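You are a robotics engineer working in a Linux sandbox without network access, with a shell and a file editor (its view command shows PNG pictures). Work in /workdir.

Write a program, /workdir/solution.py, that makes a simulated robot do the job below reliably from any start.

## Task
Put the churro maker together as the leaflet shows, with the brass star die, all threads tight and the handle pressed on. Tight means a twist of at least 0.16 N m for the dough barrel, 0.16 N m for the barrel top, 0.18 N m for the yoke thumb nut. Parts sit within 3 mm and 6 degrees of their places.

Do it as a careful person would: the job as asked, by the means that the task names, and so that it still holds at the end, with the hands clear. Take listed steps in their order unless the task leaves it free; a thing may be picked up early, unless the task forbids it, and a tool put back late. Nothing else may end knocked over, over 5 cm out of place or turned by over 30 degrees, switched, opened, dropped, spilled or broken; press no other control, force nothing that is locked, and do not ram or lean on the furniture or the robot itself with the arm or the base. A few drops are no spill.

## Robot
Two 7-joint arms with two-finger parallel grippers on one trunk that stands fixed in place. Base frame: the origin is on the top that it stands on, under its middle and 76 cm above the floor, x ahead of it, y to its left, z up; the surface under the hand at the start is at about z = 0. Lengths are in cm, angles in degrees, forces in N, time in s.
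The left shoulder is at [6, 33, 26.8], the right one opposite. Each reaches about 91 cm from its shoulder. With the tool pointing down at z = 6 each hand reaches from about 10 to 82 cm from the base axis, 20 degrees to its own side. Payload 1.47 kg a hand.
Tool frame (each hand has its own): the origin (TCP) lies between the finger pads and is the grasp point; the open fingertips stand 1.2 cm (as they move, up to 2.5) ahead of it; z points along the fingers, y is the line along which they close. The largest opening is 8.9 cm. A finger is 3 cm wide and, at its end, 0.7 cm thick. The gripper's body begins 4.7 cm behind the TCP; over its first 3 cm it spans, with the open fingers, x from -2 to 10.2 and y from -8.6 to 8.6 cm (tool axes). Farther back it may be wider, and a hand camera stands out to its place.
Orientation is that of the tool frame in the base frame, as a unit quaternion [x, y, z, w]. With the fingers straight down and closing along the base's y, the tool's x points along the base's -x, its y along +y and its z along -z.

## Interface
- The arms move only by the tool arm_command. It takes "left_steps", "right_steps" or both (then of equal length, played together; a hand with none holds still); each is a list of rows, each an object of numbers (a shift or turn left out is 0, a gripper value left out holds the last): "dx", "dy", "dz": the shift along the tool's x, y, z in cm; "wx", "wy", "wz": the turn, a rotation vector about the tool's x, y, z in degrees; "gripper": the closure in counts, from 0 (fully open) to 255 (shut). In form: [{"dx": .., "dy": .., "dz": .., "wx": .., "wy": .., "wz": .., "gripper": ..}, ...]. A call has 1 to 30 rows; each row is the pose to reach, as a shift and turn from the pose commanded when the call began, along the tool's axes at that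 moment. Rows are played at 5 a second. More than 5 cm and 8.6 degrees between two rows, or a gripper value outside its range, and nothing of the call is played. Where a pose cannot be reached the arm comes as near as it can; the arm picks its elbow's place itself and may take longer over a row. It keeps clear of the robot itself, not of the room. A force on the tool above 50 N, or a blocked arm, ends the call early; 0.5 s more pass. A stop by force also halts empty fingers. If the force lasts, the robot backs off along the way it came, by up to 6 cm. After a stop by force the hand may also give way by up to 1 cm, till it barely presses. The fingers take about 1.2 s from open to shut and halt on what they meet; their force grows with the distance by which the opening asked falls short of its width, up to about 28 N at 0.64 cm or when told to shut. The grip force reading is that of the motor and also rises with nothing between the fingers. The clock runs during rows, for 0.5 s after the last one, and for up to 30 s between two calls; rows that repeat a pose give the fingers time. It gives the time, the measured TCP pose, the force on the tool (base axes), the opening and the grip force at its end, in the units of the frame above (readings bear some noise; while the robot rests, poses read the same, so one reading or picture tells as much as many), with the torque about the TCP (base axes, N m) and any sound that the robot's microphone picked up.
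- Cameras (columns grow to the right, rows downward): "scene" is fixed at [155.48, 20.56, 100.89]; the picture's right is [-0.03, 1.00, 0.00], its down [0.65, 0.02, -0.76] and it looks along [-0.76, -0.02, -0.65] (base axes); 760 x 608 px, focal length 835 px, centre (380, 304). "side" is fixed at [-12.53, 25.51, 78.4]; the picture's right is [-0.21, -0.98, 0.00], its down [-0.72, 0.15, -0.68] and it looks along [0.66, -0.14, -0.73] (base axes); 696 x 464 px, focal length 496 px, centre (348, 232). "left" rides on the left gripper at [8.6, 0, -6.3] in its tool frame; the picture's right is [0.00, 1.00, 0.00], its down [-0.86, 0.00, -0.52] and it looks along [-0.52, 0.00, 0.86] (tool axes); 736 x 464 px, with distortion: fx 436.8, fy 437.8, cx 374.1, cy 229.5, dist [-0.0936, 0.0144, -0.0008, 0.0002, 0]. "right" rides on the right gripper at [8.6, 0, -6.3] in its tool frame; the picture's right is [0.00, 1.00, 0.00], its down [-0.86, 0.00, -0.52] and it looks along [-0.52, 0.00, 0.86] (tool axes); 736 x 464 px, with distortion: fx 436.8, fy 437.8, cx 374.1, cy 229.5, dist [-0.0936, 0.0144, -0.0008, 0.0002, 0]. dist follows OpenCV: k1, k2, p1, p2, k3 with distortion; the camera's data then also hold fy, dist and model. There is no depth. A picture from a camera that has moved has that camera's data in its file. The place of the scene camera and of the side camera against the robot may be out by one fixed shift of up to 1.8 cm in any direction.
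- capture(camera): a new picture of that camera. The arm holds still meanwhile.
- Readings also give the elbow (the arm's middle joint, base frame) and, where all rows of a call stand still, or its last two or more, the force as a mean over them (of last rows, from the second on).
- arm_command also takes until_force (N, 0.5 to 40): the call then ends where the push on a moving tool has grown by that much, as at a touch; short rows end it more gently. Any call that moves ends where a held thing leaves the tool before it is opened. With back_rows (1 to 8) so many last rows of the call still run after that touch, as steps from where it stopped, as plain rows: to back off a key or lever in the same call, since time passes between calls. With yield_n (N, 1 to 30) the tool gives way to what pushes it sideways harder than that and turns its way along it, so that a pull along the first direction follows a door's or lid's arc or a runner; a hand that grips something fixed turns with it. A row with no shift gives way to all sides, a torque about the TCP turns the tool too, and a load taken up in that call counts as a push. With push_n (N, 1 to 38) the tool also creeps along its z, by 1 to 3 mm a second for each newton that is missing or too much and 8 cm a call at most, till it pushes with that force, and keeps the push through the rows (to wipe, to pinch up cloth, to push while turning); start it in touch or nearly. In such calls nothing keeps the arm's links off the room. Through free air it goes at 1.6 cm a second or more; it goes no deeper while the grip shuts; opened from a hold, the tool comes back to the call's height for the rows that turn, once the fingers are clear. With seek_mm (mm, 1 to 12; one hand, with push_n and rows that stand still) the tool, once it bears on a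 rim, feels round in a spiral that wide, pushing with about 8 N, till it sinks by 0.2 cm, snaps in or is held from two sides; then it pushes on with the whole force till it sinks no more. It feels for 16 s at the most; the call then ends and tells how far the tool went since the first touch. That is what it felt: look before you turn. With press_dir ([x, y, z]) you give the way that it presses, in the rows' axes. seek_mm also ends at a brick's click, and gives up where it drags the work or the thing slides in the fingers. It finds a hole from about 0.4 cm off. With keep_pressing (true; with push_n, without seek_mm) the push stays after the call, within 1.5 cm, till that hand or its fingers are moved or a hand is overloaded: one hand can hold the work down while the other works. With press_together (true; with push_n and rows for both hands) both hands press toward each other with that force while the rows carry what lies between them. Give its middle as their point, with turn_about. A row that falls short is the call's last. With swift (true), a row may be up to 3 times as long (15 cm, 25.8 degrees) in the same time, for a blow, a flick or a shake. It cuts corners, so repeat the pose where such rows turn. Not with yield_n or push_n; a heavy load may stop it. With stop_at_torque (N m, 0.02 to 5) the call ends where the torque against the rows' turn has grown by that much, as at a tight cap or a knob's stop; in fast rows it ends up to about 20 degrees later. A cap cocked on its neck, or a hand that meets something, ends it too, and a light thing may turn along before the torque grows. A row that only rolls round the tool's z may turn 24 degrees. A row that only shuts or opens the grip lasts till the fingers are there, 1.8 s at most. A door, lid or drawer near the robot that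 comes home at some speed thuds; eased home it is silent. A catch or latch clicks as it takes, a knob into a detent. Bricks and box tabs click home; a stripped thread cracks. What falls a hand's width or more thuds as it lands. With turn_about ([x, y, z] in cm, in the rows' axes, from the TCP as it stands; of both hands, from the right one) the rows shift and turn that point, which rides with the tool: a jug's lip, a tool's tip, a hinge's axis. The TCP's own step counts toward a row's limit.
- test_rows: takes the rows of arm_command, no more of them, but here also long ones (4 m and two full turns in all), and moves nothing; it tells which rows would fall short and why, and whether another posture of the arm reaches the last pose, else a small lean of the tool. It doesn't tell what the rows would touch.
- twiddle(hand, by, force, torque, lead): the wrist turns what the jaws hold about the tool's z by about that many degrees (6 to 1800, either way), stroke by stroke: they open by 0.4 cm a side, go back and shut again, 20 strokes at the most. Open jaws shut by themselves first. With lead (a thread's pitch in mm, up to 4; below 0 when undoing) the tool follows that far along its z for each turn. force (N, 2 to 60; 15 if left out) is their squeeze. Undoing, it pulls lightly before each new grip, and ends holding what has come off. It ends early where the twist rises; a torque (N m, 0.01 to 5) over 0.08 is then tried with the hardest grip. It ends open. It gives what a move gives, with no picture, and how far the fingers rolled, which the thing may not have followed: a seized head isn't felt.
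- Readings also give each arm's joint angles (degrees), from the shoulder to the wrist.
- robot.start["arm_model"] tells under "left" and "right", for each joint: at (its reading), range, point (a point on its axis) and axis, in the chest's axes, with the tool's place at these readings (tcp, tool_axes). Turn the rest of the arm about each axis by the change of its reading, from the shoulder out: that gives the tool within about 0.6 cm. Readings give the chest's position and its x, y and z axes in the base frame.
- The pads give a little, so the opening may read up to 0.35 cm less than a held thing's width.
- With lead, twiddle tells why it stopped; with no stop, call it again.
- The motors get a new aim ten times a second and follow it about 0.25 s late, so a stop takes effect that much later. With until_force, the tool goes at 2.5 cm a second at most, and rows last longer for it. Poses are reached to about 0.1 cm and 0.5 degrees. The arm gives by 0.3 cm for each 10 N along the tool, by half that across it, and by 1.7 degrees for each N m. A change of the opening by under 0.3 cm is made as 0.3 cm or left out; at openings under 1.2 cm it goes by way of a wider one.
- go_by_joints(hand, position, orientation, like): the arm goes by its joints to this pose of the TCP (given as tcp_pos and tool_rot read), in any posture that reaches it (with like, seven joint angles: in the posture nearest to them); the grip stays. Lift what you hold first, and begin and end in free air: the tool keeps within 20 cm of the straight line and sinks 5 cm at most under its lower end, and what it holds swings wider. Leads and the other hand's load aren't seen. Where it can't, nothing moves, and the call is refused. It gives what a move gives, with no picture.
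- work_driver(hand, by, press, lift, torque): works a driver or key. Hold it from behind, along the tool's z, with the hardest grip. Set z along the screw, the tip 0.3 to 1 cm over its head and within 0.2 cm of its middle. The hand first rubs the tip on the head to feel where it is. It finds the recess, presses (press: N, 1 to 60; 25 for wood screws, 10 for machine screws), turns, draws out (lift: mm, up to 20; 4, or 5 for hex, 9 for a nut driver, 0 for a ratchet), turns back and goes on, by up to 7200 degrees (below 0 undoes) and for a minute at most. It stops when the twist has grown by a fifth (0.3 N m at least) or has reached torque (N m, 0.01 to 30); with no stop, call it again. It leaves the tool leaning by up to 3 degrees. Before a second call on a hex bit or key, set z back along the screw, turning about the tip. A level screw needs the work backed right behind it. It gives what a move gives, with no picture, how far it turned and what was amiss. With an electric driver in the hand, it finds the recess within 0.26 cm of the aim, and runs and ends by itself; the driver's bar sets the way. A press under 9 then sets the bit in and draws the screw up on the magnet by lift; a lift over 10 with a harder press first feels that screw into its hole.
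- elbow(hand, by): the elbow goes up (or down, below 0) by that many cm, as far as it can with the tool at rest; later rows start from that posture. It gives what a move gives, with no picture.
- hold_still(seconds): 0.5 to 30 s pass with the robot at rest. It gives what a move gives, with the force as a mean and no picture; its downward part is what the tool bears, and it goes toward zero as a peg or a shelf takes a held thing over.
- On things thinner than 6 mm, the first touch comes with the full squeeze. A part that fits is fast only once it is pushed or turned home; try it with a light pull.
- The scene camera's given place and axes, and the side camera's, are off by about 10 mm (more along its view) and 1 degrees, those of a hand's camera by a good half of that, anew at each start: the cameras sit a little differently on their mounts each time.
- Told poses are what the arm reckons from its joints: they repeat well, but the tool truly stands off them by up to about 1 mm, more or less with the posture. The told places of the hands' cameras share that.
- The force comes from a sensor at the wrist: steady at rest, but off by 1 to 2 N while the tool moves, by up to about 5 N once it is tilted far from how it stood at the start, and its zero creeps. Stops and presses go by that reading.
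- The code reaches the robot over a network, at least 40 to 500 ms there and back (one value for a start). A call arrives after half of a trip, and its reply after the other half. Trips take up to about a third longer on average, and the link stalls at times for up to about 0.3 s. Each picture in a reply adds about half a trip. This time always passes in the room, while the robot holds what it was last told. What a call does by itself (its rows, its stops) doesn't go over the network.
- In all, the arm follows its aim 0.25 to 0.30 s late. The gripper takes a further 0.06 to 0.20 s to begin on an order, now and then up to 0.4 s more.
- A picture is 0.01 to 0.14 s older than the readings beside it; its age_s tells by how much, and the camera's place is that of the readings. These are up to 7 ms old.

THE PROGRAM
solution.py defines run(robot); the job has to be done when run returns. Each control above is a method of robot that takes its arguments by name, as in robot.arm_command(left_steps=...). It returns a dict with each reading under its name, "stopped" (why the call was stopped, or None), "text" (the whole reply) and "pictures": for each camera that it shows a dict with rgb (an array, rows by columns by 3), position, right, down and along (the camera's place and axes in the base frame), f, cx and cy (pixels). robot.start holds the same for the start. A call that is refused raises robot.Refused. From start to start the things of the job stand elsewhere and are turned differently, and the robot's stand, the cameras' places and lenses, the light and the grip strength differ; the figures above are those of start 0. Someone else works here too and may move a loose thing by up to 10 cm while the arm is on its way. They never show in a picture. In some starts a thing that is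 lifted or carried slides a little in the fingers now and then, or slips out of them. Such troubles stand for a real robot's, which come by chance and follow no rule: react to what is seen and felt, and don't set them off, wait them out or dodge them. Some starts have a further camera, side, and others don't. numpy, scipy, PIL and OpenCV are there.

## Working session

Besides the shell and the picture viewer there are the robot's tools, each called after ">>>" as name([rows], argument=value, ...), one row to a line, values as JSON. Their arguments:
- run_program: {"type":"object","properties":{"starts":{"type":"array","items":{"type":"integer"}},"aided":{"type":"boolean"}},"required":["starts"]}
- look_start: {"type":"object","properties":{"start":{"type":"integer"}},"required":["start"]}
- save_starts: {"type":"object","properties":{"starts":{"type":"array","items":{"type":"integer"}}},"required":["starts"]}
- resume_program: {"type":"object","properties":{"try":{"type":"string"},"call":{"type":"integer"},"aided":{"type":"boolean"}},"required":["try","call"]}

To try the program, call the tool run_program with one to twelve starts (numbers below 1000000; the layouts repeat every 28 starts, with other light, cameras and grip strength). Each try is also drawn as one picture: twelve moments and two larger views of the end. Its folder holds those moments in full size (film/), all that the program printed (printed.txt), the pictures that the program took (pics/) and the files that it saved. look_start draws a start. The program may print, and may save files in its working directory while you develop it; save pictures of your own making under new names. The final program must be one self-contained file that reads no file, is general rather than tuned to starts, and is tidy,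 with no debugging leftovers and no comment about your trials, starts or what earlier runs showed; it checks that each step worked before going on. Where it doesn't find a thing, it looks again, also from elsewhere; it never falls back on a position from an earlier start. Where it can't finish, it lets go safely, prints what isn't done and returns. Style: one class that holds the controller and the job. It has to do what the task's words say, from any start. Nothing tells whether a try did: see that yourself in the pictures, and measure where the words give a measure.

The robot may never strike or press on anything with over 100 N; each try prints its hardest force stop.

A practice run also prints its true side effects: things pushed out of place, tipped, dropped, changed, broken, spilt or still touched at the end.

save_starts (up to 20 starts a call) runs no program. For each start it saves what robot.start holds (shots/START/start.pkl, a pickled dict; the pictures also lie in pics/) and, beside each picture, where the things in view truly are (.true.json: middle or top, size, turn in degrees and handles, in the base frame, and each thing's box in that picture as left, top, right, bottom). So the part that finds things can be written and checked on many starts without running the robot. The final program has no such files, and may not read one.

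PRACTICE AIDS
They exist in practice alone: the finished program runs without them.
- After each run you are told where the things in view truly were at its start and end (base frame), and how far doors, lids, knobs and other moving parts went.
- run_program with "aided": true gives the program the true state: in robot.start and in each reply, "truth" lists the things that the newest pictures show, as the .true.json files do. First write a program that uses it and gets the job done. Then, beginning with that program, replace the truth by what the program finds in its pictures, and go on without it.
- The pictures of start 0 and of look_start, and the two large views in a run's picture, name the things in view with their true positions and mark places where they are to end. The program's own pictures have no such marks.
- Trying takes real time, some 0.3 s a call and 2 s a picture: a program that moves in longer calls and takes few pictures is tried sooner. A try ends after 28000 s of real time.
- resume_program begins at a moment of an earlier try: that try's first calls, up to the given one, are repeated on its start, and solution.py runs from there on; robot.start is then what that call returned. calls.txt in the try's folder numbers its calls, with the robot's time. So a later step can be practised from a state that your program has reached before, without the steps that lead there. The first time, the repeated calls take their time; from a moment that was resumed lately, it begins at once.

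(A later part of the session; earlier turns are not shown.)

```bash
cd /workdir && sed -n 1,420p solution.py
```

```text
"""Puts the churro maker together as its leaflet shows.

Every thing is modelled as a few tubes and boxes. The same models serve to find the things in the
pictures, to plan grasps and ways that keep clear, and to check each step.
Lengths are in cm and angles in degrees; poses are 4 x 4 matrices in the base frame.
"""
from contextlib import suppress
from copy import copy
from functools import lru_cache
from itertools import product
from types import SimpleNamespace as Record

import cv2
import numpy as np
from numpy.lib.stride_tricks import sliding_window_view
from scipy.optimize import least_squares
from scipy.spatial import ConvexHull
from scipy.spatial.transform import Rotation

X, Y, Z = np.eye(3)
FLAT = X + Y
BLUE, RED, BRASS, WHITE, STEEL, ORANGE, WOOD, DARK = range(8)


# ---------------------------------------------------------------- poses and solids

def norm(v):
    return np.linalg.norm(v, axis=-1)


def unit(v):
    return v / (norm(v)[..., None] + 1e-12)


def ramp(value, zero, one):
    return np.clip((value - zero) / (one - zero), 0, 1)


def shift(by):
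    pose = np.eye(4)
    pose[:3, 3] = by
    return pose


def turn(vector):
    pose = np.eye(4)
    pose[:3, :3] = cv2.Rodrigues(np.radians(vector, dtype=float))[0]
    return pose


def turn_of(pose):
    return Rotation.from_matrix(pose[..., :3, :3]).as_rotvec(degrees=True)


def inverse(pose):
    return np.linalg.inv(pose)


def apply(pose, points):
    """Carries points by one pose, or by each of a stack of poses."""
    if pose.ndim == 2:
        return points @ pose[:3, :3].T + pose[:3, 3]
    return points @ pose[:, :3, :3].transpose(0, 2, 1) + pose[:, None, :3, 3]


def angle_between(a, b):
    return np.degrees(np.arccos(np.clip((unit(a) * unit(b)).sum(-1), -1, 1)))


def heading(v):
    return np.degrees(np.arctan2(v[..., 1], v[..., 0]))


def wrap(angle, period=360):
    return (angle + period / 2) % period - period / 2


def tilt_of(pose):
    return angle_between(pose[..., :3, 2], Z)


def turned(pose, vector, point):
    """The pose turned about a point, both given in the base frame."""
    return shift(point) @ turn(vector) @ shift(-point) @ pose


def levelled(pose, point=0 * Z):
    """The pose set upright about one of its own points."""
    return turned(pose, unit(np.cross(pose[:3, 2], Z)) * tilt_of(pose), apply(pose, point))


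def disc(middle, radius, step):
    """A grid of points on the table around middle."""
    ticks = np.arange(-(radius // step), radius // step + 1) * step
    offsets = np.array(list(product(ticks, ticks, [0])))
    return middle * FLAT + offsets[norm(offsets) <= radius]


def tube(inner, outer, bottom, top, colour, x=0.0):
    return x, inner, outer, bottom, top, colour


def box(x, y, z, colour):
    return x[0], y[0], z[0], x[1], y[1], z[1], colour


def distance(solid, points):
    """Signed distance from a solid to points given in its own frame."""
    near = np.full(points.shape[:-1], np.inf)
    for x, inner, outer, bottom, top, _ in solid.tubes:
        radius = np.hypot(points[..., 0] - x, points[..., 1])
        across = np.maximum(radius - outer, inner - radius) if inner else radius - outer
        along = np.maximum(points[..., 2] - top, bottom - points[..., 2])
        outside = np.hypot(np.maximum(across, 0), np.maximum(along, 0))
        near = np.minimum(near, outside + np.minimum(np.maximum(across, along), 0))
    for corners in solid.boxes:
        beyond = np.maximum(corners[:3] - points, points - corners[3:6])
        near = np.minimum(near, norm(np.maximum(beyond, 0)) + np.minimum(beyond.max(-1), 0))
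    return near


def cast(solid, eye, rays, skin=0.0):
    """How far each unit ray goes till it meets the solid, shrunk by skin, and the colour there."""
    rays = np.where(abs(rays) < 1e-9, 1e-9, rays)
    hits = []
    if len(solid.tubes):
        x, inner, outer, bottom, top, _ = solid.tubes.T[:, :, None]
        low, high = (bottom + skin - eye[2]) / rays[:, 2], (top - skin - eye[2]) / rays[:, 2]
        flat = rays[:, 0] ** 2 + rays[:, 1] ** 2
        nearest = -((eye[0] - x) * rays[:, 0] + eye[1] * rays[:, 1]) / flat
        miss = (eye[0] - x) ** 2 + eye[1] ** 2 - flat * nearest ** 2
        wall = np.sqrt(np.maximum((outer - skin) ** 2 - miss, 0) / flat)
        bore = np.sqrt(np.maximum((inner + skin * (inner > 0)) ** 2 - miss, 0) / flat)
        enter = np.maximum(np.minimum(low, high), nearest - wall)
        enter = np.where(abs(enter - nearest) < bore, nearest + bore, enter)
        leave = np.minimum(np.maximum(low, high), nearest + wall)
        hits.append(np.where((enter < leave) & (enter > 0), enter, np.inf))
    if len(solid.boxes):
        low = (solid.boxes[:, :3, None] + skin - eye[:, None]) / rays.T
        high = (solid.boxes[:, 3:6, None] - skin - eye[:, None]) / rays.T
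        enter, leave = np.minimum(low, high).max(1), np.maximum(low, high).min(1)
        hits.append(np.where((enter < leave) & (enter > 0), enter, np.inf))
    hits = np.vstack(hits)
    return hits.min(0), solid.colours[hits.argmin(0)]


def bare_solid(tubes=(), boxes=()):
    tubes, boxes = np.array(tubes, float).reshape(-1, 6), np.array(boxes, float).reshape(-1, 7)
    return Record(tubes=tubes, boxes=boxes, colours=np.r_[tubes[:, 5], boxes[:, 6]].astype(int),
                  centre=np.zeros(3), radius=np.inf)


def make_solid(tubes=(), boxes=(), step=0.3, nudges=()):
    """A solid with points along its edges and round walls; nudges are moves that most of its edges hide."""
    def line(a, b):
        count = max(int(norm(b - a) / step), 1)
        share = (np.arange(count)[:, None] + 0.5) / count
        return np.c_[a + share * (b - a), np.tile(unit(b - a), (count, 1))]

    solid = bare_solid(tubes, boxes)
    edges, walls = [], []
    for x, inner, outer, bottom, top, _ in solid.tubes:
        for radius, z in product([r for r in (inner, outer) if r], (bottom, top)):
            a = np.linspace(0, 2 * np.pi, max(int(2 * np.pi * radius / step), 10), endpoint=False)
            edges.append(np.c_[x + radius * np.cos(a), radius * np.sin(a), z + 0 * a,
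                               -np.sin(a), np.cos(a), 0 * a])
        walls += [(x, outer, z) for z in np.arange(bottom + step / 2, top - step / 3, step)]
    for corners in solid.boxes:
        for a, axis in product(product(*corners[:6].reshape(2, 3).T), range(3)):
            if a[axis] == corners[axis]:
                edges.append(line(np.array(a), np.where(np.arange(3) == axis, corners[3:6], a)))
    edges = np.unique(np.vstack(edges).round(4), axis=0)
    solid.cloud = edges[:, :3]
    # A true edge has material in one or in three of the four quarters around it.
    up = np.where(abs(edges[:, 5:]) > 0.9, X, Z)
    side = np.cross(edges[:, 3:], up)
    filled = sum(distance(solid, edges[:, :3] + 0.02 * (i * up + j * side)) < 0
                 for i, j in product((-1, 1), repeat=2))
    solid.edges = edges[filled % 2 == 1]
    solid.walls = np.array(walls).reshape(-1, 3)
    solid.centre = (solid.cloud.min(0) + solid.cloud.max(0)).round(1) / 2
    solid.radius = norm(solid.cloud - solid.centre).max()
    solid.height = solid.cloud[:, 2].max()
    solid.filling = filling_of(solid, max(0.7, 2 * step))
    solid.nudges = nudges
    return solid


def filling_of(solid, step):
    """Points all through a solid, at most step apart."""
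    def ticks(low, high):
        return np.linspace(low, high, int(np.ceil((high - low) / step)) + 1)

    points = [point for corners in solid.boxes for point in product(*map(ticks, corners[:3], corners[3:6]))]
    for x, inner, outer, bottom, top, _ in solid.tubes:
        for radius, z in product(np.arange(outer, inner, -step), ticks(bottom, top)):
            angles = ticks(0, 2 * np.pi * radius)[1:] / radius
            points += [(x + radius * np.cos(a), radius * np.sin(a), z) for a in angles]
    return np.array(points)


def clearance(centres, radii, obstacles):
    """The least gap, up to 5 cm, between each set of balls (N x M x 3) and the (solid, pose) pairs."""
    gaps = np.full(centres.shape[:2], 5.0)
    radii = np.broadcast_to(radii, gaps.shape)
    for solid, pose in obstacles:
        offset = centres - apply(pose, solid.centre)
        near = np.einsum("nmk,nmk->nm", offset, offset) < (solid.radius + radii + 5) ** 2
        if near.any():
            gap = distance(solid, apply(inverse(pose), centres[near])) - radii[near]
            gaps[near] = np.minimum(gaps[near], gap)
    return gaps.min(1)


# ---------------------------------------------------------------- the things

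STUD_X = 6.2
BOARD_TOP = 0.9
FLOORS = (BOARD_TOP, 0.0, 1.6)    # parts lie on a board, on the table or on a board's pedestal
STAND_FLOORS = (1.9, 7.6)    # its plate and the yoke
LOOSE = [2, 2, 0.7, 12, 12, 20]    # how far a fit may stray: shifts along, then turns about x, y, z
LEVEL = [2, 2, 0.03, 0.1, 0.1, 10]

STAND = make_solid(
    [tube(3.03, 3.34, 1.8, 2.05, BLUE)]
    + [t for x in (-STUD_X, STUD_X) for t in (tube(0, 0.7, 1.8, 6.6, BLUE, x), tube(0, 0.3, 6.6, 8.6, STEEL, x))],
    [box((-9.42, 9.42), (-6.92, 6.92), (0.08, 1.72), BLUE)], step=0.4)
SAUCER = make_solid([tube(0, 2.9, 0, 0.3, WHITE), tube(2.72, 2.9, 0.3, 1.6, WHITE)])
YOKE = make_solid(
    [tube(1.23, 2.9, 0, 1.0, STEEL), tube(2.3, 2.5, 1.0, 1.8, STEEL)]
    + [tube(0, 0.35, -0.03, 1.03, DARK, x) for x in (-STUD_X, STUD_X)],
    [box(x, (-1.4, 1.4), (0, 1.0), STEEL) for x in ((-7.6, -2.4), (2.4, 7.6))],
    nudges=[turn(a * Z) for a in (-7, -3.5, 3.5, 7)])
NUT = make_solid([tube(0.3, 0.68, 0, 1.1, BRASS), tube(0.3, 1.27, 1.1, 2.2, BRASS)], step=0.15)
STAR_DIE, PLAIN_DIE = (
    make_solid([tube(0.5, 0.8, 0, 1.55, colour), tube(0.5, 2.2, 1.55, 2.83, colour),
                tube(0.5, 1.58, 2.83, 3.15, colour)], step=0.25) for colour in (BRASS, WHITE))
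GASKET = make_solid([tube(1.65, 2.2, 0, 0.45, RED)], step=0.25)
BARREL = make_solid([tube(2.55, 2.86, 0, 1.6, STEEL), tube(2.0, 2.86, 1.6, 2.3, STEEL),
                     tube(2.0, 2.33, 2.3, 11, STEEL)])
PLUNGER = make_solid([tube(0, 1.93, 0, 1.45, WHITE), tube(0, 0.58, 1.45, 13.35, STEEL),
                      tube(0, 0.38, 13.35, 14.55, STEEL)], step=0.25)
TOP = make_solid([tube(2.4, 2.8, 0, 1.1, BLUE), tube(0.65, 2.8, 1.1, 1.6, BLUE),
                  tube(0.65, 1.08, 1.6, 2.22, BLUE)], step=0.25)
HANDLE = make_solid(boxes=[box((-5.5, 5.5), (-1.07, 1.07), (0, 1.8), ORANGE),
                           box((-5.5, 5.5), (-0.6, 0.6), (1.0, 2.22), ORANGE)],
                    nudges=[shift(x * X) for x in (-1.2, -0.6, 0.6, 1.2)])
BOARD = make_solid(boxes=[box((-10, 10), (-16.5, 16.5), (0, BOARD_TOP), WOOD)], step=1.0)
BOARD_HULL = make_solid(boxes=[box((-10.25, 10.25), (-16.75, 16.75), (0, BOARD_TOP), WOOD)], step=5)
LEAFLET_PLAN = make_solid(boxes=[box((10.3, 19.6), (1.2, 7.7), (0, 0.08), BLUE)], step=0.5)    # its blue picture
LEAFLET = make_solid(boxes=[box((-21, 21), (0, 29.7), (-0.2, 0), WHITE), *LEAFLET_PLAN.boxes], step=1.0)
LEAFLET_AND_PROP = make_solid(boxes=[box((-21.7, 21.7), (low, high), (-depth, 0.8), WHITE)
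                                     for low, high, depth in ((-1, 29.8, 2), (2, 24, 7), (5, 16, 15))], step=5)
# The boards' holders: the solid, its place from a board's middle (to any side) and what may cover it.
HOLDERS = [(make_solid([tube(1.2, 1.85, 0, 1.5, WOOD)]), (5, 11), ("star die", "plain die")),
           (make_solid([tube(2.1, 2.5, 0, 0.5, WOOD)]), (5, 11), ("plunger",)),
           (make_solid([tube(0, 1.8, 0, 0.7, WOOD)]), (5, 1), ("gasket",))]


def rests(*groups):
    """Turns in which a thing may lie: each group is a tilt, a range of headings and their step."""
    return [turn(a * Z) @ turn(tilt) for tilt, span, step in groups for a in range(0, span, step)]


def make_kind(name, solid, colour, spot, size, usual, unusual=(), floors=FLOORS, slack=LOOSE, hull=None):
    """A kind of thing; it shows a patch of the colour, size cm in radius, about the point spot."""
    return Record(name=name, solid=solid, colour=colour, spot=np.array(spot, float), size=size, floors=floors,
                  usual=rests(*usual), unusual=rests(*unusual), slack=slack, hull=hull or solid)


UPRIGHT, UPTURNED, ON_EDGE = (0 * X, 1, 1), (180 * X, 1, 1), (90 * Y, 360, 20)
KINDS = {kind.name: kind for kind in [
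    make_kind("stand", STAND, BLUE, 1.7 * Z, 7.0, [(0 * X, 180, 10)], floors=[0.08], slack=LEVEL),
    make_kind("board", BOARD, WOOD, BOARD_TOP * Z, 10.0, [(0 * X, 180, 6)], floors=[0.0], slack=LEVEL,
              hull=BOARD_HULL),
    make_kind("leaflet", LEAFLET, BLUE, [15, 4.5, 0], 4.0, [(60 * X, 360, 5)], [(-43 * X, 360, 5)],
              floors=[0.5], slack=LEVEL, hull=LEAFLET_AND_PROP),
    make_kind("gasket", GASKET, RED, 0.4 * Z, 2.6, [UPRIGHT], [(25 * Y, 360, 45)]),
    make_kind("barrel top", TOP, BLUE, 1.5 * Z, 2.8, [UPRIGHT, (15 * Y, 360, 60), UPTURNED], [ON_EDGE]),
    make_kind("drip saucer", SAUCER, WHITE, 0.8 * Z, 2.9, [UPRIGHT], [UPTURNED, (20 * Y, 360, 45), ON_EDGE]),
    make_kind("star die", STAR_DIE, BRASS, 2.4 * Z, 2.2, [UPRIGHT, (48 * Y, 360, 20)], [UPTURNED, ON_EDGE]),
    make_kind("plain die", PLAIN_DIE, WHITE, 2.7 * Z, 2.2, [UPRIGHT], [(48 * Y, 360, 30)]),
    make_kind("handle", HANDLE, ORANGE, 1.8 * Z, 2.0, [(0 * X, 180, 6)],
              [(90 * X, 360, 8), (180 * X, 180, 8), ON_EDGE]),
    make_kind("thumb nut", NUT, BRASS, 1.7 * Z, 1.3, [UPRIGHT, (62 * Y, 360, 30), (90 * Y, 360, 30), UPTURNED]),
    make_kind("plunger", PLUNGER, WHITE, 1.2 * Z, 1.9, [UPRIGHT, (98 * Y, 360, 6)]),
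    make_kind("yoke", YOKE, STEEL, 1.0 * Z, 2.9, [(0 * X, 180, 6)], [(180 * X, 180, 6), (75 * X, 360, 10)]),
    make_kind("barrel", BARREL, STEEL, 5.0 * Z, 3.0, [UPRIGHT, (93 * Y, 360, 10)], [UPTURNED]),
]}


def band(width, bottom, top, x=0.0, is_round=True, roll=0, y=0.0, margin=0.2):
    """A place to grip a part: the fingers close across a line, a margin inside their pads' edges.

    The line stands upright in the part, unless it is rolled about the part's x.
    """
    return Record(width=width, bottom=bottom, top=top, is_round=is_round, margin=margin,
                  pose=shift([x, y, (bottom + top) / 2]) @ turn(roll * X))


BANDS = {
    "drip saucer": [band(5.8, 0, 1.6)],
    "yoke": [band(5.8, 0, 1.0)] + [band(2.8, 0, 1.0, x, False) for x in (-4.7, 4.7)],
    "thumb nut": [band(2.55, 1.1, 2.2)],
    "star die": [band(4.4, 1.55, 2.8)],
    "gasket": [band(0.65, -0.15, 0.45, y=1.88, margin=0)],    # its wall, between the fingertips' corners
    "barrel": [band(4.7, 8, 11), band(4.7, 5, 8)],
    "plunger": [band(1.2, 10.2, 12.8), band(1.2, 6.5, 9.5), band(1.2, 3, 6)],
    "barrel top": [band(5.6, 0, 1.6)],
    "handle": [band(2.2, bottom, bottom + 1.8, x, False, roll)
               for bottom, roll in ((0, 0), (0.2, 90)) for x in (0, -3, 3)],
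}


def make_step(name, mate, seat, inside, rim, hover, x=0.0, pitch=0.0, tight=0.0, is_round=True):
    """A step of the leaflet.

    The heights are those of the part's bottom: seat when it is home, rest before it is screwed, inside when
    it has surely gone onto its mate, rim when it has just entered, hover when it is clear even if it slides.
    """
    return Record(name=name, mate=mate, seat=seat, inside=inside, rim=rim, hover=hover, x=x, pitch=pitch,
                  tight=tight, is_round=is_round, rest=seat + (THREAD_LENGTH if pitch else 0))


THREAD_LENGTH = 0.6
STEPS = [
    make_step("drip saucer", "stand", 1.8, 2.0, 2.0, 3.8),
    make_step("yoke", "stand", 6.6, 7.2, 8.3, 9.9, is_round=False),
    make_step("thumb nut", "stand", 7.6, 8.42, 8.42, 9.7, -STUD_X, pitch=0.1, tight=0.18),
    make_step("thumb nut", "stand", 7.6, 8.42, 8.42, 9.7, STUD_X, pitch=0.1, tight=0.18),
    make_step("star die", "yoke", 6.15, 6.7, 8.0, 9.3),
    make_step("gasket", "star die", 9.05, 9.7, 9.7, 10.7),
    make_step("barrel", "yoke", 7.7, 8.6, 9.0, 12.0, pitch=0.2, tight=0.16),
    make_step("plunger", "barrel", 9.55, 10.5, 18.4, 21.0),
    make_step("barrel top", "plunger", 17.7, 18.55, 23.7, 25.5, pitch=0.2, tight=0.16),
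    make_step("handle", "plunger", 23.0, 23.6, 23.7, 25.5, is_round=False),
]


# ---------------------------------------------------------------- the robot's own shape

FULL_OPENING = 8.9
CAMERA = shift([8.6, 0, -6.3]) @ turn(-31.1 * Y) @ turn(90 * Z)    # in the tool frame
POINT_DOWN = turn(180 * X)
JOINT_STEP = np.array([1.5, 1.5, 2, 2, 3, 3, 7])    # each moves some part of the hand by about 1.5 cm
ROLL_SWING = 0.145    # the first joint swings along by this share when rows roll the hand
FLIP = np.array([180, 0, -180, 0, 0, 0, 0])    # takes the shoulder's housing to the arm's outer side
# Balls that fill the right arm as it points straight up: the joint they ride on, x, y, z from it, radius.
SHOULDER_BALLS = np.array([
    (1, 0, 7.9, 0, 6), (1, 0, 7.8, 5, 6.3), (1, 0, 6.9, 10, 6.8), (1, 0, 4.5, 15, 6.6), (1, 0, 2, 19, 6)])
ARM_BALLS = np.array([
    (1, 0, 0.5, 15.5, 5), (1, 0, 0, 21, 4.8), (2, 2.5, 0, -4, 5), (2, 5.2, 0, 0, 5.1), (3, 0, -6.5, 0, 5.1),
    (3, -3.5, -7.5, 5, 4.7), (3, -7, -6.5, 11, 4.7), (3, -7.7, 0, 13, 4.6), (4, 0, 0, -16, 4.3),
    (4, 0, -0.5, -11.5, 4.3), (4, 0, -5, -11, 4.3), (4, 0, -5.5, -5.5, 4.3), (4, 0, -5, 0, 4.5),
    (5, 0, 0.5, 0, 4.6), (5, -4, 0, 0, 4.5), (5, -7.6, 0, -0.5, 4.6), (5, -7.6, 0, 4.5, 4.5)])


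def tip_ahead(opening):
    """How far the fingertips stand ahead of the TCP: they swing on links 5.5 cm long."""
    return np.sqrt(5.5 ** 2 - (opening / 2 - 0.9) ** 2) - 3.0


def finger_solid(opening):
    """The fingers, a little oversize, as they hide things from the hand's camera."""
    half, tip = opening / 2, tip_ahead(opening)
    blocks = [(1.7, -0.12, 0.85, tip - 4.2, tip + 0.15), (1.2, 0.0, 1.5, tip - 4.2, tip - 0.3),
              (2.0, 0.1, 2.1, tip - 6.0, tip - 3.7), (1.3, 1.0, 4.2, tip - 9.0, tip - 4.2)]
    return bare_solid(boxes=[box((-x, x), sorted((s * (half + a), s * (half + b))), (z0, z1), DARK)
                             for x, a, b, z0, z1 in blocks for s in (-1, 1)])


@lru_cache(maxsize=None)
def gripper_balls(opening):
    """Balls (x, y, z, radius) in the tool frame that fill the gripper and its camera."""
    half, tip = opening / 2, tip_ahead(opening)
    side = [(x, half + 0.33, tip - z, 0.33)
            for x, z in product((-1.25, -0.62, 0, 0.62, 1.25), (0.3, 1.0, 1.8, 2.7, 3.6))]
    side += [(x, half + 0.75, tip - z, 0.5) for x, z in product((-0.45, 0.45), (1.1, 2.0, 2.9))]
    side += [(x, half + 1.1 + k * (0.9 - half), tip - 4.6 - k * (tip + 3), 0.8)
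             for x, k in product((-1.05, 0, 1.05), (0, 0.25, 0.5))]
    side += [(0, half + 2.4, tip - 5.9, 1.2), (0, half / 2 + 5.2, -6.8, 1.3), (0, 5.5, -8.8, 1.6)]
    side += [(0, 1.0, -6.6, 2.0), (0, 3.0, -6.7, 2.1), (0, 2.3, -9.5, 3.1), (0, 1.2, -13, 3.9)]
    side += [(8.9, 0.9, -7.2, 1.8), (9.9, 0.7, -8.8, 1.9)]
    middle = [(7.2, 0, -9.8, 1.3), (5.0, 0, -11, 1.4), (-4.2, 0, -9.8, 2.2), (-4.2, 0, -12, 2.2)]
    return np.array(side + [(x, -y, z, r) for x, y, z, r in side] + middle)


def tool_gaps(tools, balls, obstacles):
    """The room around balls that ride on the tool, for each of very many tool poses."""
    return np.concatenate([clearance(apply(some, balls[:, :3]), balls[:, 3], obstacles)
                           for some in np.array_split(tools, len(tools) // 500 + 1)])


def make_arm(model, chest):
    axis = unit(np.array(model["axis"], float))
    return Record(at=np.array(model["at"], float), limits=np.array(model["range"], float).T, axis=axis,
                  flipped=False, side=np.sign(axis[0, 2]),    # the left arm mirrors the right
                  cross=np.array([np.cross(np.eye(3), a) for a in axis]),
                  point=np.vstack([model["point"], model["tcp"]]) + chest,
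                  tool=np.array(model["tool_axes"], float).T)


def forward(arm, joints):
    """Tool poses, joint places and joint axes for a stack of postures."""
    count = len(joints)
    angles = np.radians(joints - arm.at)[:, :, None, None]
    turns = np.eye(3) + np.sin(angles) * arm.cross + (1 - np.cos(angles)) * (arm.cross @ arm.cross)
    points, axes = np.empty((count, 7, 3)), np.empty((count, 7, 3))
    rotation, place = np.eye(3), arm.point[0]
    for i in range(7):
        points[:, i], axes[:, i] = place, rotation @ arm.axis[i]
        rotation = rotation @ turns[:, i]
        place = place + rotation @ (arm.point[i + 1] - arm.point[i])
    tools = np.tile(np.eye(4), (count, 1, 1))
    tools[:, :3, :3], tools[:, :3, 3] = rotation @ arm.tool, place
    return tools, points, axes


def solve(arm, tools, first=None):
    """Postures for a stack of tool poses, and which of them reach: elbow up, or with the first joint as given."""
```

>>> run_program(starts=[448,449,450,451,452,453,454,455,456,457,458,459])

```text
start 448: the program ran to its end; ended at 1671 s after 805 calls; force stops 0; side effects: none; picture: runs/036_start448/film.png
truly, at the start (base frame, cm): churro maker stand middle [51.5, 8.3, 4.4], turned 35.0 degrees; drip saucer middle [31.7, 0.0, 1.7], turned 39.0 degrees; two-armed yoke middle [15.2, 5.6, 1.8], turned 51.0 degrees; star die middle [22.4, -13.8, 1.6], turned -142.0 degrees; die gasket middle [24.0, -6.3, 1.9], turned 39.0 degrees; dough plunger middle [66.7, 39.5, 8.2], turned 39.0 degrees; yoke thumb nut middle [73.2, 10.0, 2.0], turned 56.0 degrees; yoke thumb nut middle [81.7, 29.0, 2.0], turned -153.0 degrees; dough barrel middle [65.5, 28.2, 3.6], turned 91.0 degrees; barrel top middle [75.1, 46.6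, 1.1], turned -29.0 degrees; cross handle middle [73.2, 33.1, 2.0], turned -42.0 degrees; plain die middle [38.1, -7.7, 2.6], turned 39.0 degrees; churro die board middle [27.2, -2.4, 1.2], turned 39.0 degrees; churro maker leaflet middle [35.4, 43.4, 13.3], turned 42.0 degrees
truly, at the end (base frame, cm): churro maker stand middle [51.4, 8.4, 4.4], turned 35.0 degrees; drip saucer middle [51.4, 8.5, 2.6], turned 167.0 degrees; two-armed yoke middle [51.4, 8.5, 7.5], turned 35.0 degrees; die gasket middle [51.4, 8.4, 9.2], turned 62.0 degrees; dough plunger middle [51.4, 8.5, 16.8], turned 90.0 degrees; yoke thumb nut middle [46.3, 4.8, 8.7], turned 128.0 degrees; yoke thumb nut middle [56.4, 12.0, 8.7], turned 167.0 degrees; dough barrel middle [51.4, 8.5, 13.2], turned 79.0 degrees; barrel top middle [51.4, 8.5, 18.9], turned -61.0 degrees; cross handle middle [51.4, 8.5, 24.0], turned 35.0 degrees; churro maker leaflet middle [35.4, 43.4, 13.3], turned 42.0 degrees
The drip saucer is in place.
The yoke is in place.
Trying again: the thumb nut slipped out of the fingers.
The thumb nut is in place.
The thumb nut is in place.
The star die is in place.
The gasket is in place.
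Trying again: the barrel slipped out of the fingers.
The barrel is in place.
The plunger is in place.
Trying again: the fingers didn't get the barrel top.
Trying again: the barrel top slipped out of the fingers.
The barrel top is in place.
The handle is in place.

start 449: the program ran to its end; ended at 1340 s after 920 calls; force stops 0; side effects: none; picture: runs/036_start449/film.png
truly, at the start (base frame, cm): churro maker stand middle [53.3, 36.5, 4.4], turned 32.0 degrees; drip saucer middle [39.3, 23.2, 1.7], turned 55.0 degrees; two-armed yoke middle [22.3, 26.5, 1.8], turned 146.0 degrees; star die middle [46.4, 3.6, 1.6], turned 105.0 degrees; die gasket middle [33.6, 15.0, 1.9], turned 55.0 degrees; dough plunger middle [71.5, 56.5, 8.2], turned -165.0 degrees; yoke thumb nut middle [55.0, 72.7, 2.0], turned 12.0 degrees; yoke thumb nut middle [66.6, 73.6, 2.0], turned -140.0 degrees; dough barrel middle [54.7, 64.3, 6.4], turned 55.0 degrees; barrel top middle [79.9, 72.4, 1.1], turned -95.0 degrees; cross handle middle [64.9, 64.2, 2.0], turned -133.0 degrees; churro maker leaflet middle [27.2, 68.5, 13.3], turned 45.0 degrees; plain die middle [47.5, 17.5, 2.6], turned 55.0 degrees; churro die board middle [35.6, 19.7, 1.2], turned 55.0 degrees; churro barrel board middle [65.5, 62.3, 0.7], turned 55.0 degrees
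truly, at the end (base frame, cm): churro maker stand middle [53.3, 36.5, 4.4], turned 33.0 degrees; drip saucer middle [53.3, 36.5, 2.6], turned 178.0 degrees; two-armed yoke middle [53.3, 36.5, 7.5], turned -148.0 degrees; star die middle [53.3, 36.6, 7.7], turned 145.0 degrees; die gasket middle [53.4, 36.6, 9.2], turned 76.0 degrees; dough plunger middle [53.3, 36.5, 16.8], turned -176.0 degrees; yoke thumb nut middle [48.1, 33.2, 8.7], turned -77.0 degrees; yoke thumb nut middle [58.5, 39.9, 8.7], turned -175.0 degrees; dough barrel middle [53.3, 36.5, 13.2], turned 128.0 degrees; barrel top middle [53.3, 36.5, 18.9], turned -39.0 degrees; cross handle middle [53.3, 36.5, 24.0], turned -148.0 degrees; churro die board middle [35.6, 19.7, 1.2], turned 55.0 degrees; plain die middle [47.5, 17.5, 2.6], turned 55.0 degrees
The drip saucer is in place.
The yoke is in place.
The thumb nut is in place.
The thumb nut is in place.
The star die is in place.
The gasket is in place.
The barrel is in place.
The plunger is in place.
The barrel top is in place.
The handle is in place.

start 450: the program ran to its end; ended at 1533 s after 746 calls; force stops 0; side effects: none; picture: runs/036_start450/film.png
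truly, at the start (base frame, cm): churro maker stand middle [46.8, 19.9, 4.4], turned 32.0 degrees; drip saucer middle [34.4, 3.9, 1.7], turned 39.0 degrees; two-armed yoke middle [18.7, 3.3, 1.8], turned -140.0 degrees; star die middle [30.1, -10.4, 2.5], turned -160.0 degrees; die gasket middle [26.7, -2.4, 1.9], turned 39.0 degrees; dough plunger middle [71.5, 41.5, 8.2], turned 106.0 degrees; yoke thumb nut middle [66.1, 26.7, 2.0], turned 114.0 degrees; yoke thumb nut middle [84.1, 27.1, 2.0], turned 91.0 degrees; dough barrel middle [60.2, 39.4, 6.4], turned 39.0 degrees; barrel top middle [73.0, 31.9, 2.0], turned -174.0 degrees; cross handle middle [83.2, 38.9, 1.1], turned 127.0 degrees; churro maker leaflet middle [33.9, 51.8, 13.3], turned 42.0 degrees; plain die middle [40.7, -3.8, 2.6], turned 39.0 degrees; churro die board middle [29.9, 1.5, 1.2], turned 39.0 degrees; churro barrel board middle [70.0, 34.6, 0.7], turned 39.0 degrees
truly, at the end (base frame, cm): churro maker stand middle [46.7, 19.8, 4.4], turned 32.0 degrees; drip saucer middle [46.7, 19.8, 2.6], turned 71.0 degrees; two-armed yoke middle [46.8, 19.8, 7.5], turned -147.0 degrees; star die middle [46.8, 19.8, 7.7], turned -31.0 degrees; die gasket middle [46.8, 19.8, 9.2], turned 75.0 degrees; dough plunger middle [46.8, 19.9, 16.8], turned -4.0 degrees; yoke thumb nut middle [41.5, 16.5, 8.7], turned -74.0 degrees; yoke thumb nut middle [52.0, 23.1, 8.7], turned -164.0 degrees; dough barrel middle [46.8, 19.8, 13.2], turned -66.0 degrees; barrel top middle [46.8, 19.8, 18.9], turned 62.0 degrees; cross handle middle [46.8, 19.9, 24.0], turned -149.0 degrees; churro maker leaflet middle [33.9, 51.8, 13.3], turned 42.0 degrees
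The drip saucer is in place.
The yoke is in place.
The thumb nut is in place.
The thumb nut is in place.
The star die is in place.
The gasket is in place.
The barrel is in place.
The plunger is in place.
The barrel top is in place.
The handle is in place.

start 451: the program ran to its end; ended at 1197 s after 651 calls; force stops 0; side effects: none; picture: runs/036_start451/film.png
truly, at the start (base frame, cm): churro maker stand middle [51.5, 16.0, 4.4], turned 36.0 degrees; drip saucer middle [34.0, 1.1, 1.7], turned 36.0 degrees; two-armed yoke middle [16.0, 7.0, 1.8], turned -138.0 degrees; star die middle [22.2, -15.1, 1.6], turned 131.0 degrees; die gasket middle [25.9, -4.7, 1.9], turned 36.0 degrees; dough plunger middle [74.6, 45.7, 7.3], turned 44.0 degrees; yoke thumb nut middle [52.8, 37.5, 1.1], turned -143.0 degrees; yoke thumb nut middle [71.6, 22.7, 2.0], turned -49.0 degrees; dough barrel middle [62.1, 34.9, 6.4], turned 36.0 degrees; barrel top middle [79.3, 29.4, 2.0], turned 162.0 degrees; cross handle middle [86.4, 22.8, 2.0], turned 33.0 degrees; plain die middle [39.9, -7.0, 2.6], turned 36.0 degrees; churro maker leaflet middle [37.4, 45.8, 13.3], turned 33.0 degrees; churro die board middle [29.4, -1.0, 1.2], turned 36.0 degrees
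truly, at the end (base frame, cm): churro maker stand middle [51.4, 16.0, 4.4], turned 36.0 degrees; drip saucer middle [51.5, 16.0, 2.6], turned 101.0 degrees; two-armed yoke middle [51.4, 16.0, 7.5], turned -144.0 degrees; dough plunger middle [51.4, 16.0, 16.8], turned 5.0 degrees; yoke thumb nut middle [46.4, 12.3, 8.7], turned -58.0 degrees; yoke thumb nut middle [56.4, 19.6, 8.7], turned 170.0 degrees; dough barrel middle [51.4, 16.0, 13.2], turned 35.0 degrees; barrel top middle [51.4, 16.0, 18.8], turned 148.0 degrees; cross handle middle [51.4, 16.0, 24.0], turned -144.0 degrees; churro maker leaflet middle [37.4, 45.8, 13.3], turned 33.0 degrees
Trying again: the fingers didn't get the drip saucer.
The drip saucer is in place.
The yoke is in place.
The thumb nut is in place.
The thumb nut is in place.
The star die is in place.
The gasket is in place.
The barrel is in place.
The plunger is in place.
The barrel top is in place.
The handle is in place.

start 452: the program ran to its end; ended at 1523 s after 772 calls; force stops 0; side effects: none; picture: runs/036_start452/film.png
truly, at the start (base frame, cm): churro maker stand middle [43.8, 30.7, 4.4], turned 41.0 degrees; drip saucer middle [32.6, 15.8, 1.7], turned 56.0 degrees; two-armed yoke middle [14.8, 19.2, 1.8], turned 173.0 degrees; star die middle [43.0, 0.0, 1.6], turned 84.0 degrees; die gasket middle [27.1, 7.5, 1.9], turned 56.0 degrees; dough plunger middle [55.7, 68.5, 8.2], turned 172.0 degrees; yoke thumb nut middle [62.4, 41.9, 2.0], turned 50.0 degrees; yoke thumb nut middle [55.5, 61.6, 2.0], turned -86.0 degrees; dough barrel middle [48.5, 55.8, 3.6], turned -44.0 degrees; barrel top middle [59.0, 51.0, 2.0], turned -10.0 degrees; cross handle middle [65.0, 64.0, 1.7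], turned -43.0 degrees; churro maker leaflet middle [20.9, 61.2, 13.3], turned 56.0 degrees; plain die middle [41.0, 10.3, 2.6], turned 56.0 degrees; churro die board middle [29.0, 12.2, 1.2], turned 56.0 degrees; churro barrel board middle [57.9, 55.5, 0.7], turned 56.0 degrees
truly, at the end (base frame, cm): churro maker stand middle [43.8, 30.8, 4.4], turned 40.0 degrees; drip saucer middle [43.8, 30.8, 2.6], turned -156.0 degrees; two-armed yoke middle [43.8, 30.8, 7.5], turned -140.0 degrees; star die middle [43.8, 30.7, 7.7], turned 27.0 degrees; die gasket middle [43.9, 30.7, 9.2], turned 100.0 degrees; dough plunger middle [43.9, 30.7, 16.8], turned -73.0 degrees; yoke thumb nut middle [39.1, 26.7, 8.7], turned -86.0 degrees; yoke thumb nut middle [48.5, 34.8, 8.7], turned 98.0 degrees; dough barrel middle [43.8, 30.8, 13.2], turned -107.0 degrees; barrel top middle [43.8, 30.8, 18.8], turned -19.0 degrees; cross handle middle [43.9, 30.7, 24.0], turned 40.0 degrees; plain die middle [41.0, 10.3, 2.6], turned 56.0 degrees; churro maker leaflet middle [20.9, 61.2, 13.3], turned 56.0 degrees
The drip saucer is in place.
The yoke is in place.
The thumb nut is in place.
The thumb nut is in place.
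The star die is in place.
Trying again: the gasket has turned in the fingers.
The gasket is in place.
The barrel is in place.
The plunger is in place.
The barrel top is in place.
The handle is in place.

start 453: the program ran to its end; ended at 1264 s after 691 calls; force stops 0; side effects: none; picture: runs/036_start453/film.png
truly, at the start (base frame, cm): churro maker stand middle [50.7, 32.7, 4.4], turned 51.0 degrees; drip saucer middle [39.2, 15.2, 1.7], turned 48.0 degrees; two-armed yoke middle [22.3, 19.6, 1.8], turned -85.0 degrees; star die middle [43.1, -5.3, 1.8], turned -119.0 degrees; die gasket middle [32.4, 7.8, 1.9], turned 48.0 degrees; dough plunger middle [61.0, 58.4, 8.2], turned -173.0 degrees; yoke thumb nut middle [63.9, 69.8, 1.1], turned 108.0 degrees; yoke thumb nut middle [70.9, 60.8, 2.0], turned 147.0 degrees; dough barrel middle [69.0, 48.4, 3.6], turned -103.0 degrees; barrel top middle [85.7, 57.8, 1.1], turned 117.0 degrees; cross handle middle [80.0, 38.7, 2.0], turned -146.0 degrees; plain die middle [46.5, 8.4, 2.6], turned 48.0 degrees; churro die board middle [35.0, 12.2, 1.2], turned 48.0 degrees; churro maker leaflet middle [33.2, 60.6, 13.3], turned 42.0 degrees
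truly, at the end (base frame, cm): churro maker stand middle [50.7, 32.7, 4.4], turned 51.0 degrees; drip saucer middle [50.8, 32.7, 2.6], turned -8.0 degrees; two-armed yoke middle [50.7, 32.7, 7.5], turned 51.0 degrees; star die middle [50.7, 32.7, 7.7], turned -24.0 degrees; die gasket middle [50.8, 32.7, 9.2], turned 82.0 degrees; dough plunger middle [50.7, 32.6, 16.8], turned 134.0 degrees; yoke thumb nut middle [54.6, 37.5, 8.7], turned 76.0 degrees; yoke thumb nut middle [46.8, 27.8, 8.7], turned 95.0 degrees; dough barrel middle [50.7, 32.7, 13.2], turned -23.0 degrees; barrel top middle [50.7, 32.7, 18.9], turned -32.0 degrees; cross handle middle [50.7, 32.6, 24.0], turned -129.0 degrees; churro maker leaflet middle [33.2, 60.6, 13.3], turned 42.0 degrees; churro die board middle [35.0, 12.2, 1.2], turned 48.0 degrees
The drip saucer is in place.
The yoke is in place.
The thumb nut is in place.
The thumb nut is in place.
The star die is in place.
Trying again: the gasket slipped out of the fingers.
The gasket is in place.
The barrel is in place.
The plunger is in place.
The barrel top is in place.
The handle is in place.

start 454: the program ran to its end; ended at 1245 s after 601 calls; force stops 0; side effects: none; picture: runs/036_start454/film.png
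truly, at the start (base frame, cm): churro maker stand middle [45.3, 36.0, 4.4], turned 48.0 degrees; drip saucer middle [33.7, 21.7, 1.7], turned 60.0 degrees; two-armed yoke middle [18.3, 21.0, 1.8], turned 107.0 degrees; star die middle [44.3, 6.2, 1.6], turned -14.0 degrees; die gasket middle [28.7, 13.0, 1.9], turned 60.0 degrees; dough plunger middle [54.9, 78.9, 7.3], turned -2.0 degrees; yoke thumb nut middle [57.4, 53.2, 2.0], turned 150.0 degrees; yoke thumb nut middle [66.1, 60.4, 2.0], turned -136.0 degrees; dough barrel middle [57.6, 61.9, 3.6], turned -175.0 degrees; barrel top middle [65.6, 52.9, 2.0], turned 167.0 degrees; cross handle middle [65.2, 72.8, 1.7], turned 31.0 degrees; churro maker leaflet middle [19.2, 65.4, 13.3], turned 67.0 degrees; plain die middle [42.4, 16.6, 2.6], turned 60.0 degrees; churro barrel board middle [56.7, 62.7, 0.7], turned 60.0 degrees; churro die board middle [30.3, 17.9, 1.2], turned 60.0 degrees
truly, at the end (base frame, cm): churro maker stand middle [45.4, 36.0, 4.4], turned 48.0 degrees; drip saucer middle [45.4, 36.0, 2.6], turned 89.0 degrees; two-armed yoke middle [45.4, 36.1, 7.5], turned -132.0 degrees; star die middle [45.4, 36.1, 7.7], turned 8.0 degrees; die gasket middle [45.5, 36.1, 9.2], turned 102.0 degrees; dough plunger middle [45.4, 36.1, 16.8], turned -165.0 degrees; yoke thumb nut middle [41.2, 31.4, 8.7], turned 67.0 degrees; yoke thumb nut middle [49.5, 40.6, 8.7], turned 98.0 degrees; dough barrel middle [45.4, 36.1, 13.2], turned 97.0 degrees; barrel top middle [45.4, 36.1, 18.9], turned 150.0 degrees; cross handle middle [45.4, 36.1, 24.0], turned 47.0 degrees; plain die middle [42.4, 16.6, 2.6], turned 60.0 degrees; churro die board middle [30.3, 17.9, 1.2], turned 60.0 degrees
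Trying again: the fingers met something on the way to the drip saucer.
The drip saucer is in place.
The yoke is in place.
The thumb nut is in place.
The thumb nut is in place.
The star die is in place.
The gasket is in place.
The barrel is in place.
The plunger is in place.
The barrel top is in place.
The handle is in place.

start 455: the program ran to its end; ended at 1196 s after 664 calls; force stops 0; side effects: none; picture: runs/036_start455/film.png
truly, at the start (base frame, cm): churro maker stand middle [47.0, 17.4, 4.4], turned 35.0 degrees; drip saucer middle [33.4, 4.3, 1.7], turned 42.0 degrees; two-armed yoke middle [15.4, 9.1, 1.8], turned -113.0 degrees; star die middle [20.4, -8.4, 1.6], turned -160.0 degrees; die gasket middle [25.9, -2.3, 1.9], turned 42.0 degrees; dough plunger middle [79.8, 48.4, 7.3], turned -81.0 degrees; yoke thumb nut middle [60.6, 30.9, 2.0], turned 5.0 degrees; yoke thumb nut middle [71.4, 28.6, 2.0], turned -127.0 degrees; dough barrel middle [58.5, 39.6, 3.6], turned -81.0 degrees; barrel top middle [86.6, 38.2, 1.1], turned 69.0 degrees; cross handle middle [74.6, 37.0, 2.0], turned 132.0 degrees; churro maker leaflet middle [32.9, 50.8, 13.3], turned 39.0 degrees; plain die middle [40.1, -3.1, 2.6], turned 42.0 degrees; churro die board middle [29.0, 1.8, 1.2], turned 42.0 degrees; churro barrel board middle [67.9, 36.3, 0.7], turned 42.0 degrees
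truly, at the end (base frame, cm): churro maker stand middle [46.9, 17.5, 4.4], turned 35.0 degrees; drip saucer middle [46.9, 17.5, 2.6], turned 77.0 degrees; two-armed yoke middle [46.9, 17.4, 7.5], turned -145.0 degrees; star die middle [46.8, 17.4, 7.7], turned -37.0 degrees; die gasket middle [46.8, 17.4, 9.2], turned 70.0 degrees; dough plunger middle [46.9, 17.4, 16.8], turned -120.0 degrees; yoke thumb nut middle [41.9, 13.9, 8.7], turned -12.0 degrees; yoke thumb nut middle [52.0, 21.0, 8.7], turned -172.0 degrees; dough barrel middle [46.9, 17.4, 13.2], turned -25.0 degrees; barrel top middle [46.9, 17.4, 18.8], turned -162.0 degrees; cross handle middle [46.9, 17.4, 24.0], turned 36.0 degrees; churro maker leaflet middle [32.9, 50.8, 13.3], turned 39.0 degrees
The drip saucer is in place.
The yoke is in place.
The thumb nut is in place.
Trying again: the fingers didn't get the thumb nut.
The thumb nut is in place.
The star die is in place.
The gasket is in place.
The barrel is in place.
The plunger is in place.
The barrel top is in place.
The handle is in place.

start 456: the program ran to its end; ended at 1144 s after 583 calls; force stops 0; side effects: none; picture: runs/036_start456/film.png
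truly, at the start (base frame, cm): churro maker stand middle [46.0, 38.1, 4.4], turned 45.0 degrees; drip saucer middle [31.9, 22.5, 1.7], turned 59.0 degrees; two-armed yoke middle [20.3, 5.1, 0.9], turned -28.0 degrees; star die middle [37.2, 11.4, 2.5], turned 105.0 degrees; die gasket middle [26.9, 13.9, 1.9], turned 59.0 degrees; dough plunger middle [63.9, 69.0, 8.2], turned 126.0 degrees; yoke thumb nut middle [49.6, 55.5, 2.0], turned 140.0 degrees; yoke thumb nut middle [70.6, 65.8, 2.0], turned -169.0 degrees; dough barrel middle [44.1, 64.7, 6.4], turned 59.0 degrees; barrel top middle [57.2, 60.2, 2.0], turned 34.0 degrees; cross handle middle [59.1, 76.9, 1.6], turned -147.0 degrees; plain die middle [40.6, 17.4, 2.6], turned 59.0 degrees; churro maker leaflet middle [16.3, 65.3, 13.3], turned 58.0 degrees; churro die board middle [28.5, 18.7, 1.2], turned 59.0 degrees; churro barrel board middle [55.0, 63.5, 0.7], turned 59.0 degrees
truly, at the end (base frame, cm): churro maker stand middle [46.0, 38.0, 4.4], turned 45.0 degrees; drip saucer middle [46.0, 38.0, 2.6], turned 164.0 degrees; two-armed yoke middle [46.1, 38.1, 7.5], turned 45.0 degrees; star die middle [46.1, 38.1, 7.7], turned -121.0 degrees; die gasket middle [46.1, 38.1, 9.2], turned 117.0 degrees; dough plunger middle [46.1, 38.1, 16.8], turned -85.0 degrees; yoke thumb nut middle [41.6, 33.6, 8.7], turned 30.0 degrees; yoke thumb nut middle [50.4, 42.4, 8.7], turned -63.0 degrees; dough barrel middle [46.1, 38.1, 13.2], turned -37.0 degrees; barrel top middle [46.1, 38.1, 18.9], turned 59.0 degrees; cross handle middle [46.1, 38.1, 24.0], turned -135.0 degrees; plain die middle [40.6, 17.4, 2.6], turned 59.0 degrees; churro die board middle [28.5, 18.7, 1.2], turned 59.0 degrees
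The drip saucer is in place.
The yoke is in place.
The thumb nut is in place.
The thumb nut is in place.
The star die is in place.
The gasket is in place.
The barrel is in place.
The plunger is in place.
The barrel top is in place.
The handle is in place.

start 457: the program ran to its end; ended at 1254 s after 669 calls; force stops 0; side effects: none; picture: runs/036_start457/film.png
truly, at the start (base frame, cm): churro maker stand middle [46.3, 24.4, 4.4], turned 46.0 degrees; drip saucer middle [22.0, 23.7, 1.7], turned 4.0 degrees; two-armed yoke middle [15.1, 8.0, 1.8], turned -162.0 degrees; star die middle [34.4, -7.9, 2.5], turned 93.0 degrees; die gasket middle [24.6, 2.2, 1.9], turned 46.0 degrees; dough plunger middle [73.1, 64.3, 0.9], turned -43.0 degrees; yoke thumb nut middle [66.6, 28.8, 2.0], turned -129.0 degrees; yoke thumb nut middle [78.8, 42.6, 2.0], turned 66.0 degrees; dough barrel middle [53.9, 50.6, 3.6], turned -92.0 degrees; barrel top middle [65.5, 48.1, 2.0], turned 20.0 degrees; cross handle middle [72.7, 35.4, 2.0], turned -42.0 degrees; churro maker leaflet middle [30.3, 53.9, 13.3], turned 46.0 degrees; plain die middle [38.8, 2.4, 2.6], turned 46.0 degrees; churro die board middle [27.4, 6.5, 1.2], turned 46.0 degrees; churro barrel board middle [63.7, 43.7, 0.7], turned 46.0 degrees
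truly, at the end (base frame, cm): churro maker stand middle [46.2, 24.4, 4.4], turned 46.0 degrees; drip saucer middle [46.2, 24.4, 2.6], turned 20.0 degrees; two-armed yoke middle [46.3, 24.4, 7.5], turned 46.0 degrees; star die middle [46.3, 24.4, 7.7], turned 123.0 degrees; die gasket middle [46.3, 24.4, 9.2], turned 80.0 degrees; dough plunger middle [46.3, 24.5, 16.8], turned -56.0 degrees; yoke thumb nut middle [41.9, 20.0, 8.7], turned 91.0 degrees; yoke thumb nut middle [50.5, 28.9, 8.7], turned 45.0 degrees; dough barrel middle [46.3, 24.4, 13.2], turned -60.0 degrees; barrel top middle [46.3, 24.4, 18.8], turned -166.0 degrees; cross handle middle [46.3, 24.5, 24.0], turned -135.0 degrees; churro maker leaflet middle [30.3, 53.9, 13.3], turned 46.0 degrees
The drip saucer is in place.
The yoke is in place.
The thumb nut is in place.
The thumb nut is in place.
The star die is in place.
The gasket is in place.
Trying again: the barrel slipped out of the fingers.
The barrel is in place.
The plunger is in place.
The barrel top is in place.
The handle is in place.

start 458: the program ran to its end; ended at 1192 s after 642 calls; force stops 0; side effects: none; picture: runs/036_start458/film.png
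truly, at the start (base frame, cm): churro maker stand middle [46.3, 18.9, 4.4], turned 57.0 degrees; drip saucer middle [35.1, 4.4, 1.7], turned 44.0 degrees; two-armed yoke middle [18.8, 7.9, 1.8], turned -49.0 degrees; star die middle [41.4, -13.2, 1.6], turned -89.0 degrees; die gasket middle [27.9, -2.6, 1.9], turned 44.0 degrees; dough plunger middle [65.9, 43.7, 8.2], turned -92.0 degrees; yoke thumb nut middle [65.6, 33.2, 2.0], turned -40.0 degrees; yoke thumb nut middle [84.3, 30.8, 2.0], turned 123.0 degrees; dough barrel middle [58.1, 41.8, 6.4], turned 44.0 degrees; barrel top middle [72.7, 52.6, 1.1], turned -126.0 degrees; cross handle middle [77.8, 36.5, 2.0], turned 119.0 degrees; churro maker leaflet middle [33.0, 50.9, 13.3], turned 39.0 degrees; plain die middle [42.0, -2.8, 2.6], turned 44.0 degrees; churro die board middle [30.8, 1.6, 1.2], turned 44.0 degrees; churro barrel board middle [68.2, 37.7, 0.7], turned 44.0 degrees
truly, at the end (base frame, cm): churro maker stand middle [46.2, 18.9, 4.4], turned 57.0 degrees; drip saucer middle [46.3, 18.9, 2.6], turned 147.0 degrees; two-armed yoke middle [46.2, 18.9, 7.5], turned -123.0 degrees; star die middle [46.3, 18.8, 7.7], turned -37.0 degrees; die gasket middle [46.3, 18.8, 9.2], turned 86.0 degrees; dough plunger middle [46.2, 18.9, 16.8], turned 86.0 degrees; yoke thumb nut middle [42.8, 13.7, 8.7], turned -166.0 degrees; yoke thumb nut middle [49.6, 24.1, 8.7], turned -109.0 degrees; dough barrel middle [46.2, 18.9, 13.2], turned -129.0 degrees; barrel top middle [46.2, 18.9, 18.8], turned 76.0 degrees; cross handle middle [46.2, 18.9, 24.0], turned 57.0 degrees; churro maker leaflet middle [33.0, 50.9, 13.3], turned 39.0 degrees
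The drip saucer is in place.
Trying again: the yoke slipped out of the fingers.
The yoke is in place.
The thumb nut is in place.
The thumb nut is in place.
The star die is in place.
The gasket is in place.
The barrel is in place.
The plunger is in place.
The barrel top is in place.
The handle is in place.

start 459: the program ran to its end; ended at 1030 s after 585 calls; force stops 0; side effects: none; picture: runs/036_start459/film.png
truly, at the start (base frame, cm): churro maker stand middle [51.0, 26.1, 4.4], turned 45.0 degrees; drip saucer middle [35.5, 9.5, 1.7], turned 48.0 degrees; two-armed yoke middle [16.3, 9.9, 1.8], turned 52.0 degrees; star die middle [34.1, -6.1, 2.5], turned 88.0 degrees; die gasket middle [28.8, 2.1, 1.9], turned 48.0 degrees; dough plunger middle [72.3, 45.6, 8.2], turned 33.0 degrees; yoke thumb nut middle [69.5, 32.9, 2.0], turned 48.0 degrees; yoke thumb nut middle [79.8, 41.5, 2.0], turned 101.0 degrees; dough barrel middle [55.4, 48.7, 6.4], turned 48.0 degrees; barrel top middle [62.9, 42.0, 2.0], turned 48.0 degrees; cross handle middle [71.2, 53.1, 2.0], turned 140.0 degrees; plain die middle [43.0, 2.9, 2.6], turned 48.0 degrees; churro maker leaflet middle [29.4, 55.1, 13.3], turned 41.0 degrees; churro die board middle [31.4, 6.5, 1.2], turned 48.0 degrees; churro barrel board middle [65.9, 45.4, 0.7], turned 48.0 degrees
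truly, at the end (base frame, cm): churro maker stand middle [51.0, 26.1, 4.4], turned 45.0 degrees; drip saucer middle [51.0, 26.0, 2.6], turned -57.0 degrees; two-armed yoke middle [51.1, 26.1, 7.5], turned -136.0 degrees; star die middle [51.1, 26.0, 7.7], turned -112.0 degrees; die gasket middle [51.1, 26.0, 9.2], turned 82.0 degrees; dough plunger middle [51.1, 26.2, 16.8], turned 2.0 degrees; yoke thumb nut middle [46.5, 21.7, 8.7], turned 1.0 degrees; yoke thumb nut middle [55.4, 30.4, 8.7], turned 77.0 degrees; dough barrel middle [51.1, 26.1, 13.2], turned -2.0 degrees; barrel top middle [51.1, 26.1, 18.9], turned 11.0 degrees; cross handle middle [51.1, 26.1, 24.0], turned -135.0 degrees; churro maker leaflet middle [29.4, 55.1, 13.3], turned 41.0 degrees
The drip saucer is in place.
The yoke is in place.
The thumb nut is in place.
The thumb nut is in place.
The star die is in place.
The gasket is in place.
The barrel is in place.
The plunger is in place.
The barrel top is in place.
The handle is in place.
```

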